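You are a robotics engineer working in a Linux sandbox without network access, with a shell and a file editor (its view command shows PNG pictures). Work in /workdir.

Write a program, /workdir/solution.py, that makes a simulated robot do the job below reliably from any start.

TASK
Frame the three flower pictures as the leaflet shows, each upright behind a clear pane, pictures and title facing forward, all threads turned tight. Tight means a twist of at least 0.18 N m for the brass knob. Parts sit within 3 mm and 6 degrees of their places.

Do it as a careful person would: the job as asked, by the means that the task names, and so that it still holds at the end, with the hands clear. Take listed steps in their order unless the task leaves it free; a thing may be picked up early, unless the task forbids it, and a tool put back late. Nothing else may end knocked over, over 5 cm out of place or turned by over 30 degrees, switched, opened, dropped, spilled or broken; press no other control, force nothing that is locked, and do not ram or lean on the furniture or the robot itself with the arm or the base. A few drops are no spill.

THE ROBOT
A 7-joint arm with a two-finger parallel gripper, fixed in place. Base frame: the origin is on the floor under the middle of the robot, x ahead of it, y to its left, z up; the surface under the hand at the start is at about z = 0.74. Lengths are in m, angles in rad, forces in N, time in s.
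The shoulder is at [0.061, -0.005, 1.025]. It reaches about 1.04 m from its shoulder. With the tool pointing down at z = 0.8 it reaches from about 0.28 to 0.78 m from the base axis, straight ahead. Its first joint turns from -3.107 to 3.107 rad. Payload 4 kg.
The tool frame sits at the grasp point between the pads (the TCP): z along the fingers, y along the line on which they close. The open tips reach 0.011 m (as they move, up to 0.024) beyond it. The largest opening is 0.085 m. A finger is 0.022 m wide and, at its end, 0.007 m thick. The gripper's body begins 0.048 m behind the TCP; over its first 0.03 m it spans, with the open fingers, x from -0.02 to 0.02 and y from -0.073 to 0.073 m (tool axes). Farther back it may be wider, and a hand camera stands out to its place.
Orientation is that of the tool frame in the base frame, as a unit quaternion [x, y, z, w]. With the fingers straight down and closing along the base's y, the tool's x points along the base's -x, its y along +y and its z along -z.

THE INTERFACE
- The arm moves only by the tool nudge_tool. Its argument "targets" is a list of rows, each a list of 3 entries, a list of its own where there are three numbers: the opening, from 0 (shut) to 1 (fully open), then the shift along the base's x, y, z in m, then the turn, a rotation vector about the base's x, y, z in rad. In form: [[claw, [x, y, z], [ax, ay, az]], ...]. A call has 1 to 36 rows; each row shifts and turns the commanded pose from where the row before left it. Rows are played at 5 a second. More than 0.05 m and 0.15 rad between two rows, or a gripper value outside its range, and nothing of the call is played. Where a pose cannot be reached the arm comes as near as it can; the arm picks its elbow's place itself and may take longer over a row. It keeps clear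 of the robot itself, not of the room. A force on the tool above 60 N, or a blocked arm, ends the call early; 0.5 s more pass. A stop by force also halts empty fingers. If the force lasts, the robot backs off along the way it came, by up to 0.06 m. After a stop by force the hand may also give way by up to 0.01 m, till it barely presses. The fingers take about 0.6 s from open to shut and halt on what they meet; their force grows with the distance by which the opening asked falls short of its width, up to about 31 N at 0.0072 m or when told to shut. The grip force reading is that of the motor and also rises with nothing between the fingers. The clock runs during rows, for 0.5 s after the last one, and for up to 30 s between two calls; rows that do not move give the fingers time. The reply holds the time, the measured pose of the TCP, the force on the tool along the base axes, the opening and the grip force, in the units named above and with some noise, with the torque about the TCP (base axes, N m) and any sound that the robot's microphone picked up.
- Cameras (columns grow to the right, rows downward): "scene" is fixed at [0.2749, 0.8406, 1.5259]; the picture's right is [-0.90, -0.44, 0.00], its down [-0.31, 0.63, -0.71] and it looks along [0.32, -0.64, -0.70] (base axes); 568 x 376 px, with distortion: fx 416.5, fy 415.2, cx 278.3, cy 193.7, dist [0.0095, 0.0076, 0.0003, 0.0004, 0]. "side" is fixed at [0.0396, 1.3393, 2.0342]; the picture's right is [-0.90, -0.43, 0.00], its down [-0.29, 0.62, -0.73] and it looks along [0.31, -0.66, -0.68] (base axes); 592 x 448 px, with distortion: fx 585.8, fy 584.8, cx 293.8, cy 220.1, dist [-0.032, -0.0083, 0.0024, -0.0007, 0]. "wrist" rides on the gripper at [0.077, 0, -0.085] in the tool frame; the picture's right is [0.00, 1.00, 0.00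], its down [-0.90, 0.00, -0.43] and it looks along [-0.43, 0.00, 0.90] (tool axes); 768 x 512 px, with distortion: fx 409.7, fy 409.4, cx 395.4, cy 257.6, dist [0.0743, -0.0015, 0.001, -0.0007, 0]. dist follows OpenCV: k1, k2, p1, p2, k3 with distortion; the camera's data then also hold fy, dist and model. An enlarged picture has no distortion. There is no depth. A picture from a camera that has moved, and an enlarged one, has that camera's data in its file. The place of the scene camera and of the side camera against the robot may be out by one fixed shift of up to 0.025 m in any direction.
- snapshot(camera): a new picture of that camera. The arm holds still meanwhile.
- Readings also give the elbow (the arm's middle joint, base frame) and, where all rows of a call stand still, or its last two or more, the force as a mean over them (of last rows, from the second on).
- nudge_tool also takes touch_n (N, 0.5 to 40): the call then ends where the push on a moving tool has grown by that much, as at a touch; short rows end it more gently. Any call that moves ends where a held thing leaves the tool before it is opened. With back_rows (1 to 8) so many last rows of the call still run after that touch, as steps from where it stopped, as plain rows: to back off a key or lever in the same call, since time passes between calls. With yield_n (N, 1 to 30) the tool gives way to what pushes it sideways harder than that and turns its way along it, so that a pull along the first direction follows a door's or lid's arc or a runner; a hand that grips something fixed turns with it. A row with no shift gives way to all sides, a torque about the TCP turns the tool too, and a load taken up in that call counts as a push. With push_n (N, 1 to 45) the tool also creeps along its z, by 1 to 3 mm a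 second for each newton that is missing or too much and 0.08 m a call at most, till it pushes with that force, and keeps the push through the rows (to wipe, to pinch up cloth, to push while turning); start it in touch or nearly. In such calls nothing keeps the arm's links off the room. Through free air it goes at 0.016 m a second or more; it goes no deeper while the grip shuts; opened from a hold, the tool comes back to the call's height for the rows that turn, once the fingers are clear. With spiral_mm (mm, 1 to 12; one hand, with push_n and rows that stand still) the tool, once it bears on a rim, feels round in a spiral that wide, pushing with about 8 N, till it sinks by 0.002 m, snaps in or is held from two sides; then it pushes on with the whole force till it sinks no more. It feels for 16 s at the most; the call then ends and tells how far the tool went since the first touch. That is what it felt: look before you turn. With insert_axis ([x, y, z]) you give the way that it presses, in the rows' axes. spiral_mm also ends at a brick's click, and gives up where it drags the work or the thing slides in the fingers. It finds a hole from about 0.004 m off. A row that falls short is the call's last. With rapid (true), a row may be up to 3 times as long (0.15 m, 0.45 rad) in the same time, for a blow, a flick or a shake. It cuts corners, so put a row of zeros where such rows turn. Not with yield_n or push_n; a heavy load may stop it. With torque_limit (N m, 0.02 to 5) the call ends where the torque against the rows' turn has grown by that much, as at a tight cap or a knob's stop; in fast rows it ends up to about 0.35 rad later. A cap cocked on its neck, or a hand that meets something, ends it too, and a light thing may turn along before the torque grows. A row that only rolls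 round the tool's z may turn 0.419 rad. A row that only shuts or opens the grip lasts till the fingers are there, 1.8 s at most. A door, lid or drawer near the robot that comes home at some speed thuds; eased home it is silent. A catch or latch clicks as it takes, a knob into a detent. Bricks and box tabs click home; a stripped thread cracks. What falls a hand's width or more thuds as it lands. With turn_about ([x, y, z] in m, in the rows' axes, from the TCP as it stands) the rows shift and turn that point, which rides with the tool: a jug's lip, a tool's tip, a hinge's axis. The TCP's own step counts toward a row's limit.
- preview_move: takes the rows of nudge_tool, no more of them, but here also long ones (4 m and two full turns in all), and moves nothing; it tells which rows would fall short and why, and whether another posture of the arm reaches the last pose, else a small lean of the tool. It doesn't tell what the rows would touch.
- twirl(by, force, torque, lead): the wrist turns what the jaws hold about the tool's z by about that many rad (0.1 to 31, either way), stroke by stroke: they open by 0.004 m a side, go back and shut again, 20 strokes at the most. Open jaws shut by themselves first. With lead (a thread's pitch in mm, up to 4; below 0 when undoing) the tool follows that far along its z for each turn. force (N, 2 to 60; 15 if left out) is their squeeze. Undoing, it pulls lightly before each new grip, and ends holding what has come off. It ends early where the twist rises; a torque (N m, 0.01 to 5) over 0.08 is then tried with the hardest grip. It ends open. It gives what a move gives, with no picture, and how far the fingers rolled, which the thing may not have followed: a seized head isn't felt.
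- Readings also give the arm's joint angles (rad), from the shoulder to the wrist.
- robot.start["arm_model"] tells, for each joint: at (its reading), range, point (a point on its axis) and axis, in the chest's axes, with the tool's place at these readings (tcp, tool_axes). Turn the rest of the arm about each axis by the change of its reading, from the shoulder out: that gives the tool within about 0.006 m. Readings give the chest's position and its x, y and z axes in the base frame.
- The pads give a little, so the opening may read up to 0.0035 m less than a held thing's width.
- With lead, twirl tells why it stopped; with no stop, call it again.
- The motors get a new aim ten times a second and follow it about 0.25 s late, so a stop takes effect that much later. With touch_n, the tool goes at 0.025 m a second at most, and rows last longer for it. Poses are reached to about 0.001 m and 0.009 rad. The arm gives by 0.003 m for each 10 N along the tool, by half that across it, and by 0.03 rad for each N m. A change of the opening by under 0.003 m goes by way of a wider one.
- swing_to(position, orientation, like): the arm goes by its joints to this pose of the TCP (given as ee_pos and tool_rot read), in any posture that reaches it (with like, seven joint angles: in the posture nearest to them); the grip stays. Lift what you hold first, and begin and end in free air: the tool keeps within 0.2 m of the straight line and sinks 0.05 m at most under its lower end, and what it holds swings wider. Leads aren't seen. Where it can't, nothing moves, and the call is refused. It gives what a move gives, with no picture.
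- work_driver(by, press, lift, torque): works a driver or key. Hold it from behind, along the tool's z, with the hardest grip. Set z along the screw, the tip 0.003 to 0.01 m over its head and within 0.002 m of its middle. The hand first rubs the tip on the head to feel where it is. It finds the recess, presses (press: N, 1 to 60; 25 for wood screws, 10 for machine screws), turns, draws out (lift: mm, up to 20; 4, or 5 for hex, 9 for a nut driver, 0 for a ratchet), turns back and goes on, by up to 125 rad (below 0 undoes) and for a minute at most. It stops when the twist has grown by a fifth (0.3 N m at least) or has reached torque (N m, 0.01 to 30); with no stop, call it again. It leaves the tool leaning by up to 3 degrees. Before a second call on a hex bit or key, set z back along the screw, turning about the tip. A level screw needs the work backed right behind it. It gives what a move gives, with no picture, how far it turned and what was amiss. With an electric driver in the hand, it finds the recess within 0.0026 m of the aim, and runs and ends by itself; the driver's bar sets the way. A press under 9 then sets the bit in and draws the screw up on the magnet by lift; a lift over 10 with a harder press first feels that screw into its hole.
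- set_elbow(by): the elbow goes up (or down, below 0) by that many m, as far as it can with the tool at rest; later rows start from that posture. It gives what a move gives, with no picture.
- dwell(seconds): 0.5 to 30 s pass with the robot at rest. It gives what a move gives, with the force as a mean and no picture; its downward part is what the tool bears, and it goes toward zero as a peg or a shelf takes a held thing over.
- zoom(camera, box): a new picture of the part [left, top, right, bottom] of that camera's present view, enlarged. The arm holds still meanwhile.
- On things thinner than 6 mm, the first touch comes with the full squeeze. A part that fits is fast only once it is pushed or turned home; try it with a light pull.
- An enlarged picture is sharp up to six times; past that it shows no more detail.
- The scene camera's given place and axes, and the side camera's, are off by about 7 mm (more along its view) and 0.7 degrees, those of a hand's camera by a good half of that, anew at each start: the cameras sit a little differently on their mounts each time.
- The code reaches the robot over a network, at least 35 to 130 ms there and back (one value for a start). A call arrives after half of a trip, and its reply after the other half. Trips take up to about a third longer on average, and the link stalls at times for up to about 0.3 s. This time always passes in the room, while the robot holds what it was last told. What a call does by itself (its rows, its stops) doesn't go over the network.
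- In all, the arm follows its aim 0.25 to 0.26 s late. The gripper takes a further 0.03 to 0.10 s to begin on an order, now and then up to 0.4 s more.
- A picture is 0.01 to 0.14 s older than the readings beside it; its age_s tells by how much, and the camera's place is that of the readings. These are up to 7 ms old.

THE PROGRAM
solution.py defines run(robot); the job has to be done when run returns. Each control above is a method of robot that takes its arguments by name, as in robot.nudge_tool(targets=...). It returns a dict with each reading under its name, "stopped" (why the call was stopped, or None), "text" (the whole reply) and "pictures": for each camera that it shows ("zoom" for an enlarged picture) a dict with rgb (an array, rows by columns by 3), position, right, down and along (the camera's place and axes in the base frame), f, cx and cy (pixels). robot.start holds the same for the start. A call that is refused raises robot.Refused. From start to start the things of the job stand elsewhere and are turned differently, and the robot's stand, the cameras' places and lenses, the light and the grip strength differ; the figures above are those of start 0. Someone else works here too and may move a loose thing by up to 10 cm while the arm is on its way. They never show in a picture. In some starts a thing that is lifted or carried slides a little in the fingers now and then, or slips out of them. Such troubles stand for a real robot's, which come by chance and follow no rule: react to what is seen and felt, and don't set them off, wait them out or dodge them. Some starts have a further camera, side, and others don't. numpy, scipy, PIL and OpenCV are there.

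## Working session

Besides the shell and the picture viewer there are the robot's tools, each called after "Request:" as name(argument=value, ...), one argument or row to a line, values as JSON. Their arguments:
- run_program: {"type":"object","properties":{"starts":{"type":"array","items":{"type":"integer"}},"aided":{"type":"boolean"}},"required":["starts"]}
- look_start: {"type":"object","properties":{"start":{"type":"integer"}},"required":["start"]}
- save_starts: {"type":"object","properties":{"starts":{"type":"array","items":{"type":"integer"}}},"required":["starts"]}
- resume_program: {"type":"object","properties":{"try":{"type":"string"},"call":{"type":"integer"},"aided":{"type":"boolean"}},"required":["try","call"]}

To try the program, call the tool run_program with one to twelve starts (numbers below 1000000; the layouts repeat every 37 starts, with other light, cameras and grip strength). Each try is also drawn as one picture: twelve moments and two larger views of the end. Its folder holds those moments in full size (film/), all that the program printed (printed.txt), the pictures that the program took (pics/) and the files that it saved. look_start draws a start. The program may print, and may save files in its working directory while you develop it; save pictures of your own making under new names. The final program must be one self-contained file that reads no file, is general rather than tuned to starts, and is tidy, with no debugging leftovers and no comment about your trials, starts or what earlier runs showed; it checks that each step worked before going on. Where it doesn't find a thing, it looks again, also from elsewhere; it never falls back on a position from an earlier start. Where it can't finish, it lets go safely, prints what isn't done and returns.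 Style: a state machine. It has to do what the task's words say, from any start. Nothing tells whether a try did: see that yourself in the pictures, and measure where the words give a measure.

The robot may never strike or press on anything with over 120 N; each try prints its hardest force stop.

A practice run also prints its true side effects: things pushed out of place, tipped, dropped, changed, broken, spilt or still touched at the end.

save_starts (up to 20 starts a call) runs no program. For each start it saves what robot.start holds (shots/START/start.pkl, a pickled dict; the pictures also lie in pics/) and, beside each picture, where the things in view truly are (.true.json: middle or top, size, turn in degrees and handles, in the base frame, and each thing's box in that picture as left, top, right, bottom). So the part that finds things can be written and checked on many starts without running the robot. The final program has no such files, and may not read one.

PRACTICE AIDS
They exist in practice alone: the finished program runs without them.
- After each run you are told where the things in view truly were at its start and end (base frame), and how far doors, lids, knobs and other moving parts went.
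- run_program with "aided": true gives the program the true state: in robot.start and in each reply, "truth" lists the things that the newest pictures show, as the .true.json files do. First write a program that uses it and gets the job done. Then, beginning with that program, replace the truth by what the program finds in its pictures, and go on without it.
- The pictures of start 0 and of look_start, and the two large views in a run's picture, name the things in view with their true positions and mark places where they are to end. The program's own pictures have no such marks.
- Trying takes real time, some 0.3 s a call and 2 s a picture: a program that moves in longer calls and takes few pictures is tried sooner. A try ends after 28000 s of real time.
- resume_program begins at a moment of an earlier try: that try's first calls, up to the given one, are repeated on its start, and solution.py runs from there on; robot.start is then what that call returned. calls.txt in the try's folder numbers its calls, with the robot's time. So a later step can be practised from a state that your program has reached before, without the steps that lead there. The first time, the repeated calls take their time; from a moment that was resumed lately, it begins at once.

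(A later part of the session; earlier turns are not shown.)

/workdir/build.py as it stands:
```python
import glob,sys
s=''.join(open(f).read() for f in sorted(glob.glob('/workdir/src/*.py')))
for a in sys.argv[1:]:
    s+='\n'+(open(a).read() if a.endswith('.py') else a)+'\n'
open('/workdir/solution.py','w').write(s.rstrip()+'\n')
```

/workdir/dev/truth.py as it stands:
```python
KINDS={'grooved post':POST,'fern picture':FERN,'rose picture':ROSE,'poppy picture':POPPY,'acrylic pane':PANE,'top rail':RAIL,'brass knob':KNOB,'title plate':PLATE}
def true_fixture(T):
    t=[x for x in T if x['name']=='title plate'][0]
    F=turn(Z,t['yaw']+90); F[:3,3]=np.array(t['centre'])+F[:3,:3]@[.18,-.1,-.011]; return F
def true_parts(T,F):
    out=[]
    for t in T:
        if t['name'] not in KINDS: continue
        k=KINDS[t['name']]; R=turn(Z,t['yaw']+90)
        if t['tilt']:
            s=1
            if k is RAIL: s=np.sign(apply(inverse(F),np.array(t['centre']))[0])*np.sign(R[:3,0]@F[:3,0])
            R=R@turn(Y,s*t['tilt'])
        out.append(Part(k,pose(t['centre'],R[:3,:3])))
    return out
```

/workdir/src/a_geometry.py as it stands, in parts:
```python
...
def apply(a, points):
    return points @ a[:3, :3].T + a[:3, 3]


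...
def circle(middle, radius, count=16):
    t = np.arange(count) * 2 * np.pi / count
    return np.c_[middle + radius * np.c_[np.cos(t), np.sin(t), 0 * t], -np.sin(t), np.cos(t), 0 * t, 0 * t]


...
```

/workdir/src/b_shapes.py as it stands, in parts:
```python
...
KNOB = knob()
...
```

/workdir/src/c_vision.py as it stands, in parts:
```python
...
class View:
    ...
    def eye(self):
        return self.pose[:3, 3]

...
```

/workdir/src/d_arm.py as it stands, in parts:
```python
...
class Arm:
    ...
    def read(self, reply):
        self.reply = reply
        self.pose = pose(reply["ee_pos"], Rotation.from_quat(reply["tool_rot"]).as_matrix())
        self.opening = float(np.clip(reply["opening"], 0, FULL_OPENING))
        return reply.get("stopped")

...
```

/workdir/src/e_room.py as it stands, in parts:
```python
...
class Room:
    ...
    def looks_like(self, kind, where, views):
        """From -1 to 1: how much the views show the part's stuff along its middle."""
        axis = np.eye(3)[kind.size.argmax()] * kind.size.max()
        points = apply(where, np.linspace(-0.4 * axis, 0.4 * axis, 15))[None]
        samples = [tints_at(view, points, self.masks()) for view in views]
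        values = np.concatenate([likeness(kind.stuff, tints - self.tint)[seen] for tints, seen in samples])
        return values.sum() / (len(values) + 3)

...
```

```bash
            met = arm.feel(self.above(0.002), 3, 0.0015, self.end)
            note("knob", met, *self.miss())
            went_in = met and self.offset()[2] < t.entry - 0.0017
        elif t.entry > 0.02:
            went_in = not arm.feel(self.above(t.entry - 0.008), 5, 0.002, self.end)
            note("entry", went_in, *self.miss())
            if went_in and arm.feel(self.above(t.fall or 0.007), 10, 0.005, self.end):
                note("down", *self.miss())
                went_in = self.offset()[2] < max(t.entry / 2, 0.016)
            elif went_in and not t.fall:
                arm.feel(self.above(-0.003), 5, 0.0015, self.end)
            note("seat", went_in, *self.miss())
        else:
            arm.feel(self.above(-0.003), 4, 0.0015, self.end)
            went_in = self.offset()[2] < max(t.entry / 2, 0.003)
            note("seat", went_in, *self.miss())
        if not self.holding():
            raise Setback(f"the {t.part.kind.name} slipped out of the fingers")
        if went_in:
            return self.start_thread if t.part.kind is KNOB and t.place else self.release
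        return self.try_again()

    def try_again(self):
        self.arm.move(self.above(self.transfer.entry + 0.02), step=0.015)
        if self.misses + 1 == len(DITHER):
            raise Setback(f"the {self.transfer.part.kind.name} does not go in")
        self.misses += 1
        return self.align

    def release(self):
        arm, t = self.arm, self.transfer
        arm.grip(opened(t.grasp))
        t.part.pose, t.part.place, self.held = t.target, t.place, None
        self.troubles.pop()
        arm.move(backed(arm.pose, STANDOFF), step=0.025)
        return self.verify

    def verify(self):
        """Sees whether the part sits where it was put, and whether the foot has stayed."""
        arm, room, t = self.arm, self.room, self.transfer
        view = arm.look()
        seen, share = fit_outline(t.part.kind, t.target, [view], [0.002, 0.002, 0.004, 0.01, 0.01, 0.03],
                                  [0.003, 0.002, 0.001, 0.001], room.blockers(t.part))
        foot, foot_share = room.fit_foot([view], [0.004, 0.002, 0.001, 0.001])
        slid = max(np.linalg.norm(apply(foot, y * Y) - apply(room.foot, y * Y)) for y in (-ROD_Y, ROD_Y))
        note("put", share, off(t.target, seen), "foot", foot_share, off(room.foot, foot), slid)
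        if t.place:
            self.setbacks, self.troubles = 0, []
        return self.check_foot if slid > 0.0015 or foot_share < 0.4 or self.misses else self.choose

    # Turning a knob.

    def start_thread(self):
        """Gives the knob its first turn and tries with a light pull whether the thread has taken it."""
        arm, t = self.arm, self.transfer
        self.thread = Thread(arm, t.target, self.held, self.offset()[2])
        self.thread.turn_down()
        taken = arm.feel(shifted(arm.pose, 0.003 * Z), 2.5, 0.0007)
        note("pull", taken, *self.miss())
        if not taken:
            arm.grip(0.0)
            arm.move(shifted(arm.pose, 0.02 * Z), step=0.01)
            return self.try_again()
        t.part.pose, t.part.place, self.held = t.target, t.place, None
        self.troubles.pop()
        return self.screw

    def screw(self):
        """One long stroke with a light grip, which cannot harm the thread."""
        self.thread.wind_back(Thread.SWEEP)
        seated = self.thread.turn_down()
        return self.tighten if seated or self.thread.height < -0.001 else self.screw

    def tighten(self):
        """One short stroke with the hardest grip, and a measure of the twist that the knob then bears."""
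        arm, t = self.arm, self.transfer
        torque = self.thread.tighten()
        note("torque", torque)
        if torque < TIGHT:
            if self.thread.strokes > 30:
                raise Setback("the knob does not get tight")
            return self.tighten if torque > 0.08 else self.screw
        arm.grip(opened(t.grasp))
        self.tight.append(t.place)
        arm.move(backed(arm.pose, STANDOFF), step=0.025)
        return self.verify

    def reach_for_knob(self):
        """Comes back to a knob that sits on its rod and is not tight yet."""
        arm, t = self.arm, self.transfer
        held = inverse(t.grasp.tool)
        tool, arm.claw = shifted(self.room.target(t.place), 0.002 * Z) @ t.grasp.tool, opened(t.grasp)
        arm.travel(backed(tool, STANDOFF), self.room.obstacles(), then=[tool])
        arm.close_in(tool, -tool[:3, 2], (0.045, 0.03))
        if arm.feel(backed(tool, 0.012), 6, 0.005) or arm.feel(tool, 6, 0.004):
            raise Setback("the fingers met something at the knob")
        arm.grip(0.0)
        if not self.holding():
            self.lose(t.part)
            raise Setback("the knob is not on its rod")
        self.thread = Thread(arm, self.room.target(t.place), held, 0.002)
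        return self.screw

    # When a step has failed.

    def recover(self):
        """Puts down what is held, or gets the hand clear and looks again."""
        arm, t = self.arm, self.transfer
        if self.room is None or self.room.tint is None:
            return self.locate
        if self.held is not None and self.holding():
            return self.park
        if self.held is not None:
            t.part.pose, self.held = arm.pose @ self.held, None
            self.lose(*self.room.loose_near(t.part))
        self.clear_hand()
        return self.check_foot if self.misses else self.choose

    def park(self):
        """Makes a free spot the held part's target."""
        t = self.transfer
        self.lift()
        spot = Planner(self.arm, self.room, t.part, self.troubles, [replace(t.grasp, tool=inverse(self.held))]).parking()
        if spot is None:
            raise Setback(f"there is no room for the {t.part.kind.name}")
        t.target, t.place, t.fall = spot, None, 0.0
        return self.carry

    def clear_hand(self):
        """Opens the fingers if they are shut and takes the hand up out of the things."""
        arm = self.arm
        if arm.claw < arm.opening - 0.0005:
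            arm.grip(min(FULL_OPENING, arm.opening + 0.016))
        if not hand(arm.opening).at(arm.pose).clear_of(self.room.obstacles(), 0.02):
            arm.play(arm.rows([backed(arm.pose, 0.05)], 0.02))
        lowest = hand(arm.opening).at(arm.pose).corners()[..., 2].min() - self.room.board[2, 3]
        if lowest < 0.14:
            arm.play(arm.rows([shifted(arm.pose, (0.14 - lowest) * Z)], 0.025))

    # The end.

    def inspect(self):
        self.clear_hand()
        print("The frame is built.")
        return None

    def give_up(self):
        print("Stopped:", self.reason)
        return None


class Thread:
    """A knob on its rod, turned by rolling the tool, which may lean a little against the rod."""
    SWEEP = 2.4             # rad to each side of the wrist's middle

    def __init__(self, arm, target, held, height):
        self.arm, self.target, self.height = arm, target, height
        self.head = apply(held, 0.006 * Z)      # in the tool frame, on its axis
        self.width = arm.opening
        self.level = arm.pose[:3, 1]            # the line on which the fingers close square to the rod
        self.strokes = 0

    def error(self):
        """From the point between the pads to the knob's head."""
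        return apply(self.target, (0.006 + max(self.height, 0.0)) * Z) - apply(self.arm.pose, self.head)

    def wind_back(self, wrist_angle):
        """Lets go, rolls back till the wrist stands at this angle, and centres the fingers on the knob."""
        arm = self.arm
        arm.grip(self.width + 0.012)
        before = self.error()
        arm.roll(arm.wrist_angle - wrist_angle)
        arm.play([arm.row((before + self.error()) / 2)])
        note("   back", before * 1e3, self.error() * 1e3, arm.wrist_angle)

    def turn_down(self):
        """Turns the knob as far as the wrist goes; tells whether it got hard to turn."""
        arm, before = self.arm, self.arm.pose
        arm.grip(self.width - 0.0012)
        by = max(arm.wrist_angle + self.SWEEP, 0.4)
        seated = arm.roll(by, shift=-PITCH * by / (2 * np.pi) * Z * (self.height > 0), torque_limit=0.1)
        turned = (turn_between(before, arm.pose) @ before[:3, 2]) % (2 * np.pi)
        self.height -= PITCH * min(turned, by) / (2 * np.pi)
        self.strokes += 1
        note("   down", by, turned, self.height * 1e3, self.error() * 1e3, arm.reply["wrist_force"], arm.reply["torque"], arm.opening, arm.reply["grasp_force"], seated)
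        return bool(seated)

    def tighten(self):
        """Gives the torque about the rod that the knob bears after a short, firm stroke."""
        arm = self.arm
        closing = arm.pose[:3, 1]
        past = np.arctan2(np.cross(self.level, closing) @ arm.pose[:3, 2], self.level @ closing)
        past = (past + np.pi / 2) % np.pi - np.pi / 2
        options = arm.wrist_angle + past + 0.3 + np.array([-np.pi, 0, np.pi])
        self.wind_back(options[np.abs(options).argmin()])
        idle = arm.torque(4)
        arm.grip(0.0)
        stopped = arm.roll(0.6, step=0.04, torque_limit=TIGHT + 0.05)
        note("   firm", stopped, arm.wrist_angle, self.error() * 1e3, arm.reply["wrist_force"], arm.reply["torque"], arm.opening, idle)
        self.strokes += 1
        return float((arm.torque(4) - idle) @ self.target[:3, 2])


def run(robot):
    Job(robot).run()
E
python - <<'E'
s=open('/workdir/src/e_room.py').read()
s=s.replace('''    # Places for putting a part down.
''','''    def loose_near(self, part):
        """The part and the loose ones that lie round it."""
        return [part] + [p for p in self.parts if p is not part and not p.place and not p.kind.stands
                         and np.linalg.norm((p.pose - part.pose)[:2, 3]) < 0.1]

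    def hiding_places(self, focus):
        """Patches worth looking at for the missing parts: their middles, normals and weights."""
        missing, patches = self.missing(), []
        if missing.keys() - {PANE, PLATE, *FRONTS} or focus is not None:
            for point in plane(self.board, 0.015, cell=0.03, **REGION).reshape(-1, 3):
                outside = np.abs(apply(inverse(self.board), point)[:2] - BOARD_MIDDLE) - (0.2, 0.41)
                near = 0 if focus is None else 8 * np.exp(-np.sum((point - focus)[:2] ** 2) / 0.12 ** 2)
                patches.append((point, Z, (1 if outside.max() < 0 else 0.2) + near))
        stands = self.unknown if missing.keys() & FRONTS.keys() and self.unknown else []
        stands = stands or [where for kind in missing if kind.stands for where in self.free_stands(kind)]
        for where, side, y, z in itertools.product(stands, (-1, 1), (-0.03, 0.03), (-0.03, 0.04)):
            patches.append((apply(where, np.array([side * 0.003, y, z])), side * where[:3, 0], 12 if side < 0 else 1))
        return [np.array(column) for column in zip(*patches)]

    # Places for putting a part down.
''')
open('/workdir/src/e_room.py','w').write(s)
E
cat > dev/run2.py <<'E'
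LOUD=0
def true_report(job):
    T=SPY.start.get('truth')
    if not T: return
    F=true_fixture(T); r=job.room; note('board err',off(F,r.board)); tp=true_parts(T,F)
    for p in r.parts:
        q=min((q for q in tp if q.kind is p.kind),key=lambda q:distance(q.pose,p.pose),default=None)
        if q is None or distance(q.pose,p.pose)>.002: note('   ERR',p.kind.name,q and ((p.pose[:3,3]-q.pose[:3,3])@F[:3,:3]*1e3).round(1))
def run(robot):
    global SPY
    SPY = Spy(robot); job = Job(SPY); saved = {}; state = job.locate; first = True; t0=time.time()
    if globals().get('ONLY'): keep=[PLACES[i] for i in ONLY]
    try:
        while state:
            name = state.__name__
            if name == 'choose' and first:
                first = False; true_report(job)
                if globals().get('SURVEY_ONLY'): break
                if globals().get('ONLY'):
                    Room.missing=(lambda all_: lambda s: Counter(p.kind for p in all_) - Counter(p.kind for p in s.parts))(list(PLACES)); PLACES[:] = keep
            views, job.views, lv, job.arm.last_view = job.views, [], job.arm.last_view, None
            saved[SPY.n] = (name, dumps(job.__dict__)); job.views, job.arm.last_view = views, lv
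            if name not in ('screw','grasp','insert','align','release','verify','approach'): note('==', name, f'real {time.time()-t0:.0f}')
            try: state = state()
            except (Setback, robot.Refused) as e:
                note('SETBACK in', name, e); job.setbacks += 1; job.reason = str(e)
                if job.held is not None or name in ('grasp',): SPY.snapshot(camera='scene')
                state = job.recover if job.setbacks <= MOST_SETBACKS else job.give_up
    except Exception:
        print(traceback.format_exc())
    job.views = []; job.arm.last_view = None
    saved[SPY.n] = ('end', dumps(job.__dict__))
    pickle.dump(dict(saved=saved, log=SPY.log), open('dev.pkl', 'wb'))
E
python build.py dev/truth.py dev/harness.py dev/run2.py SURVEY_ONLY=1 && python -c "exec(open('/workdir/solution.py').read())" && cat > t4.py <<'E'
exec(open('/workdir/dev/lib.py').read())
sets=loads(open('dev/sets.pkl','rb').read())
LOUD=0
class R: pass
for k,(G,T,vs) in sets.items():
    print('==',k); t=time.time()
    r=Room(G,pose((.2,0,0))@LEAFLET_LEAN); print(r.measure(vs),r.tint)
    r.take_stock(vs); print('missing',{k.name:n for k,n in r.missing().items()},round(time.time()-t,1))
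    rob=R(); rob.start=shot(k if isinstance(k,int) else int(k.split('start')[1]))[0]; arm=Arm(rob); arm.claw=.022; arm.last_view=vs[0]; t=time.time()
    g,tool=vantage(arm,r,r.obstacles()+LOOSE_THINGS.at(r.board),vs,*r.hiding_places(None)); print(g,inverse(G)@tool,time.time()-t)
E
python t4.py
```

```text
== 1
0.851152957280307 [ 5.017  0.478 -0.068]
 standing title plate [0.84]
 standing pane [0.68, 0.79, 0.73, 0.58, 0.7, 0.55]
 fronts [(0.018, 'popp'), (0.254, 'fern'), (0.278, 'popp'), (0.28, 'fern'), (0.329, 'rose'), (0.385, 'rose')]
 found top rail 0.770 [0.103 0.034 0.007]
 found post 0.800 [-0.154 -0.205  0.014]
 found post 0.790 [-0.153 -0.26   0.014]
 found post 0.710 [-0.153 -0.319  0.011]
 found knob 0.770 [-0.146 -0.154  0.015]
 found knob 0.750 [-0.25  -0.295  0.003]
missing {'post': 1, 'fern picture': 1, 'rose picture': 1, 'pane': 3} 11.2
106.3405284504319 [[ 0.481  0.606  0.633 -0.383]
 [ 0.367 -0.795  0.482 -0.334]
 [ 0.796  0.    -0.605  0.244]
 [ 0.     0.     0.     1.   ]] 1.0424623489379883
== 3
0.9188490095724409 [ 5.047  0.514 -0.142]
 standing title plate [0.94]
 standing pane [0.91, 0.82, 0.79, 0.76, 0.84, 0.25]
 fronts [(0.015, 'popp'), (0.258, 'fern'), (0.276, 'popp'), (0.285, 'fern'), (0.327, 'rose'), (0.388, 'rose')]
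 found top rail 0.920 [-0.105  0.     0.007]
 found post 0.900 [-0.152 -0.316  0.014]
 found post 0.860 [-0.153 -0.26   0.014]
 found post 0.810 [-0.153 -0.205  0.014]
missing {'post': 1, 'fern picture': 1, 'rose picture': 1, 'pane': 3, 'knob': 2} 10.1
109.9506427728752 [[ 0.335  0.105  0.936 -0.411]
 [ 0.036 -0.994  0.099  0.216]
 [ 0.942  0.    -0.336  0.21 ]
 [ 0.     0.     0.     1.   ]] 0.8662779331207275
== 5
0.83840025235145 [ 4.784  0.485 -0.103]
 standing title plate [0.79]
 standing pane [0.83, 0.79, 0.82, 0.65, 0.69, 0.64]
 fronts [(0.061, 'fern'), (0.064, 'fern'), (0.092, 'popp'), (0.172, 'fern'), (0.189, 'fern'), (0.196, 'popp'), (0.206, 'popp')]
 found top rail 0.750 [-0.105  0.     0.007]
 found post 0.800 [-0.153 -0.26   0.014]
 found post 0.770 [-0.153 -0.205  0.014]
 found post 0.570 [-0.154 -0.316  0.011]
 found knob 0.680 [-0.015 -0.217  0.015]
missing {'post': 1, 'fern picture': 1, 'rose picture': 1, 'poppy picture': 1, 'pane': 3, 'knob': 1} 13.4
160.57148736201015 [[ 0.197 -0.666  0.719 -0.215]
 [-0.176 -0.746 -0.642 -0.106]
 [ 0.964  0.    -0.265  0.182]
 [ 0.     0.     0.     1.   ]] 0.8794083595275879
== 16
0.7952781017922113 [ 4.9   0.44 -0.09]
 standing title plate [0.87]
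 standing pane [0.69, 0.77, 0.56, 0.57, 0.65, 0.42]
 fronts [(0.029, 'popp'), (0.25, 'fern'), (0.275, 'fern'), (0.276, 'popp'), (0.34, 'rose'), (0.391, 'rose')]
 found top rail 0.840 [0.12  0.026 0.003]
 found post 0.780 [-0.152 -0.261  0.014]
 found post 0.770 [-0.153 -0.205  0.014]
 found post 0.760 [-0.153 -0.316  0.014]
 found knob 0.660 [-0.175  0.026  0.015]
 found knob 0.650 [-0.084  0.045  0.015]
missing {'post': 1, 'fern picture': 1, 'rose picture': 1, 'pane': 3} 12.6
117.08376106034274 [[ 0.42   0.358  0.834 -0.351]
 [ 0.161 -0.934  0.32   0.176]
 [ 0.893 -0.    -0.45   0.204]
 [ 0.     0.     0.     1.   ]] 1.0765409469604492
== 011_start0
0.9055787542536283 [ 4.763  0.555 -0.081]
 standing title plate [0.89]
 standing pane [0.91, 0.82, 0.64, 0.79, 0.87, 0.81]
 fronts [(0.012, 'popp'), (0.06, 'fern'), (0.062, 'fern'), (0.19, 'popp'), (0.196, 'popp'), (0.242, 'rose'), (0.245, 'rose')]
 found top rail 0.910 [-0.105 -0.     0.007]
 found post 0.830 [-0.153 -0.315  0.014]
 found post 0.750 [-0.153 -0.26   0.014]
 found post 0.750 [-0.153 -0.205  0.014]
 found knob 0.820 [-0.241 -0.088  0.003]
 found knob 0.800 [ 0.119 -0.145  0.003]
missing {'post': 1, 'fern picture': 1, 'rose picture': 1, 'pane': 3} 7.0
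176.67640510799208 [[ 0.296  0.774  0.56  -0.256]
 [ 0.361 -0.634  0.684 -0.472]
 [ 0.885  0.    -0.467  0.206]
 [ 0.     0.     0.     1.   ]] 0.6921079158782959
== 012_start5
0.8652290953388863 [ 4.798  0.484 -0.103]
 standing title plate [0.78]
 standing pane [0.83, 0.77, 0.78, 0.68, 0.8, 0.65]
 fronts [(0.061, 'fern'), (0.064, 'fern'), (0.091, 'popp'), (0.175, 'fern'), (0.191, 'fern'), (0.196, 'popp'), (0.207, 'popp')]
 found top rail 0.730 [-0.105 -0.     0.007]
 found post 0.800 [-0.153 -0.316  0.014]
 found post 0.760 [-0.153 -0.206  0.014]
 found post 0.740 [-0.153 -0.26   0.014]
missing {'post': 1, 'fern picture': 1, 'rose picture': 1, 'poppy picture': 1, 'pane': 3, 'knob': 2} 8.3
160.80923664746803 [[ 0.311  0.473  0.824 -0.302]
 [ 0.167 -0.881  0.443 -0.433]
 [ 0.936  0.    -0.353  0.194]
 [ 0.     0.     0.     1.   ]] 0.4237661361694336
```

```bash
cd /workdir && python - <<'E'
s=open('/workdir/src/e_room.py').read()
s=s.replace('''        axis = np.eye(3)[kind.size.argmax()] * kind.size.max()
        points = apply(where, np.linspace(-0.4 * axis, 0.4 * axis, 15))[None]
''','''        axis = np.eye(3)[kind.size.argmax()] * kind.size.max()
        middle = circle(0.008 * Z, 0.007, 15)[:, :3] if kind is KNOB else np.linspace(-0.4 * axis, 0.4 * axis, 15)
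        points = apply(where, middle)[None]
''')
open('/workdir/src/e_room.py','w').write(s)
E
python t4.py | grep -E "==|knob|missing"; python build.py dev/truth.py dev/harness.py dev/run2.py SURVEY_ONLY=1 "MOST_VIEWS=11"
```

```text
== 1
 found knob 0.770 [-0.146 -0.154  0.015]
 found knob 0.750 [-0.25  -0.295  0.003]
missing {'post': 1, 'fern picture': 1, 'rose picture': 1, 'pane': 3} 8.9
== 3
 found knob 0.860 [-0.08   0.219  0.015]
missing {'post': 1, 'fern picture': 1, 'rose picture': 1, 'pane': 3, 'knob': 1} 6.0
== 5
 found knob 0.710 [-0.198  0.012  0.015]
 found knob 0.680 [-0.015 -0.217  0.015]
missing {'post': 1, 'fern picture': 1, 'rose picture': 1, 'poppy picture': 1, 'pane': 3} 8.2
== 16
 found knob 0.660 [-0.175  0.026  0.015]
 found knob 0.650 [-0.084  0.045  0.015]
missing {'post': 1, 'fern picture': 1, 'rose picture': 1, 'pane': 3} 7.9
== 011_start0
 found knob 0.820 [-0.241 -0.088  0.003]
 found knob 0.800 [ 0.119 -0.145  0.003]
missing {'post': 1, 'fern picture': 1, 'rose picture': 1, 'pane': 3} 5.3
== 012_start5
 found knob 0.760 [-0.015 -0.217  0.015]
 found knob 0.720 [-0.198  0.011  0.015]
missing {'post': 1, 'fern picture': 1, 'rose picture': 1, 'poppy picture': 1, 'pane': 3} 11.3
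```

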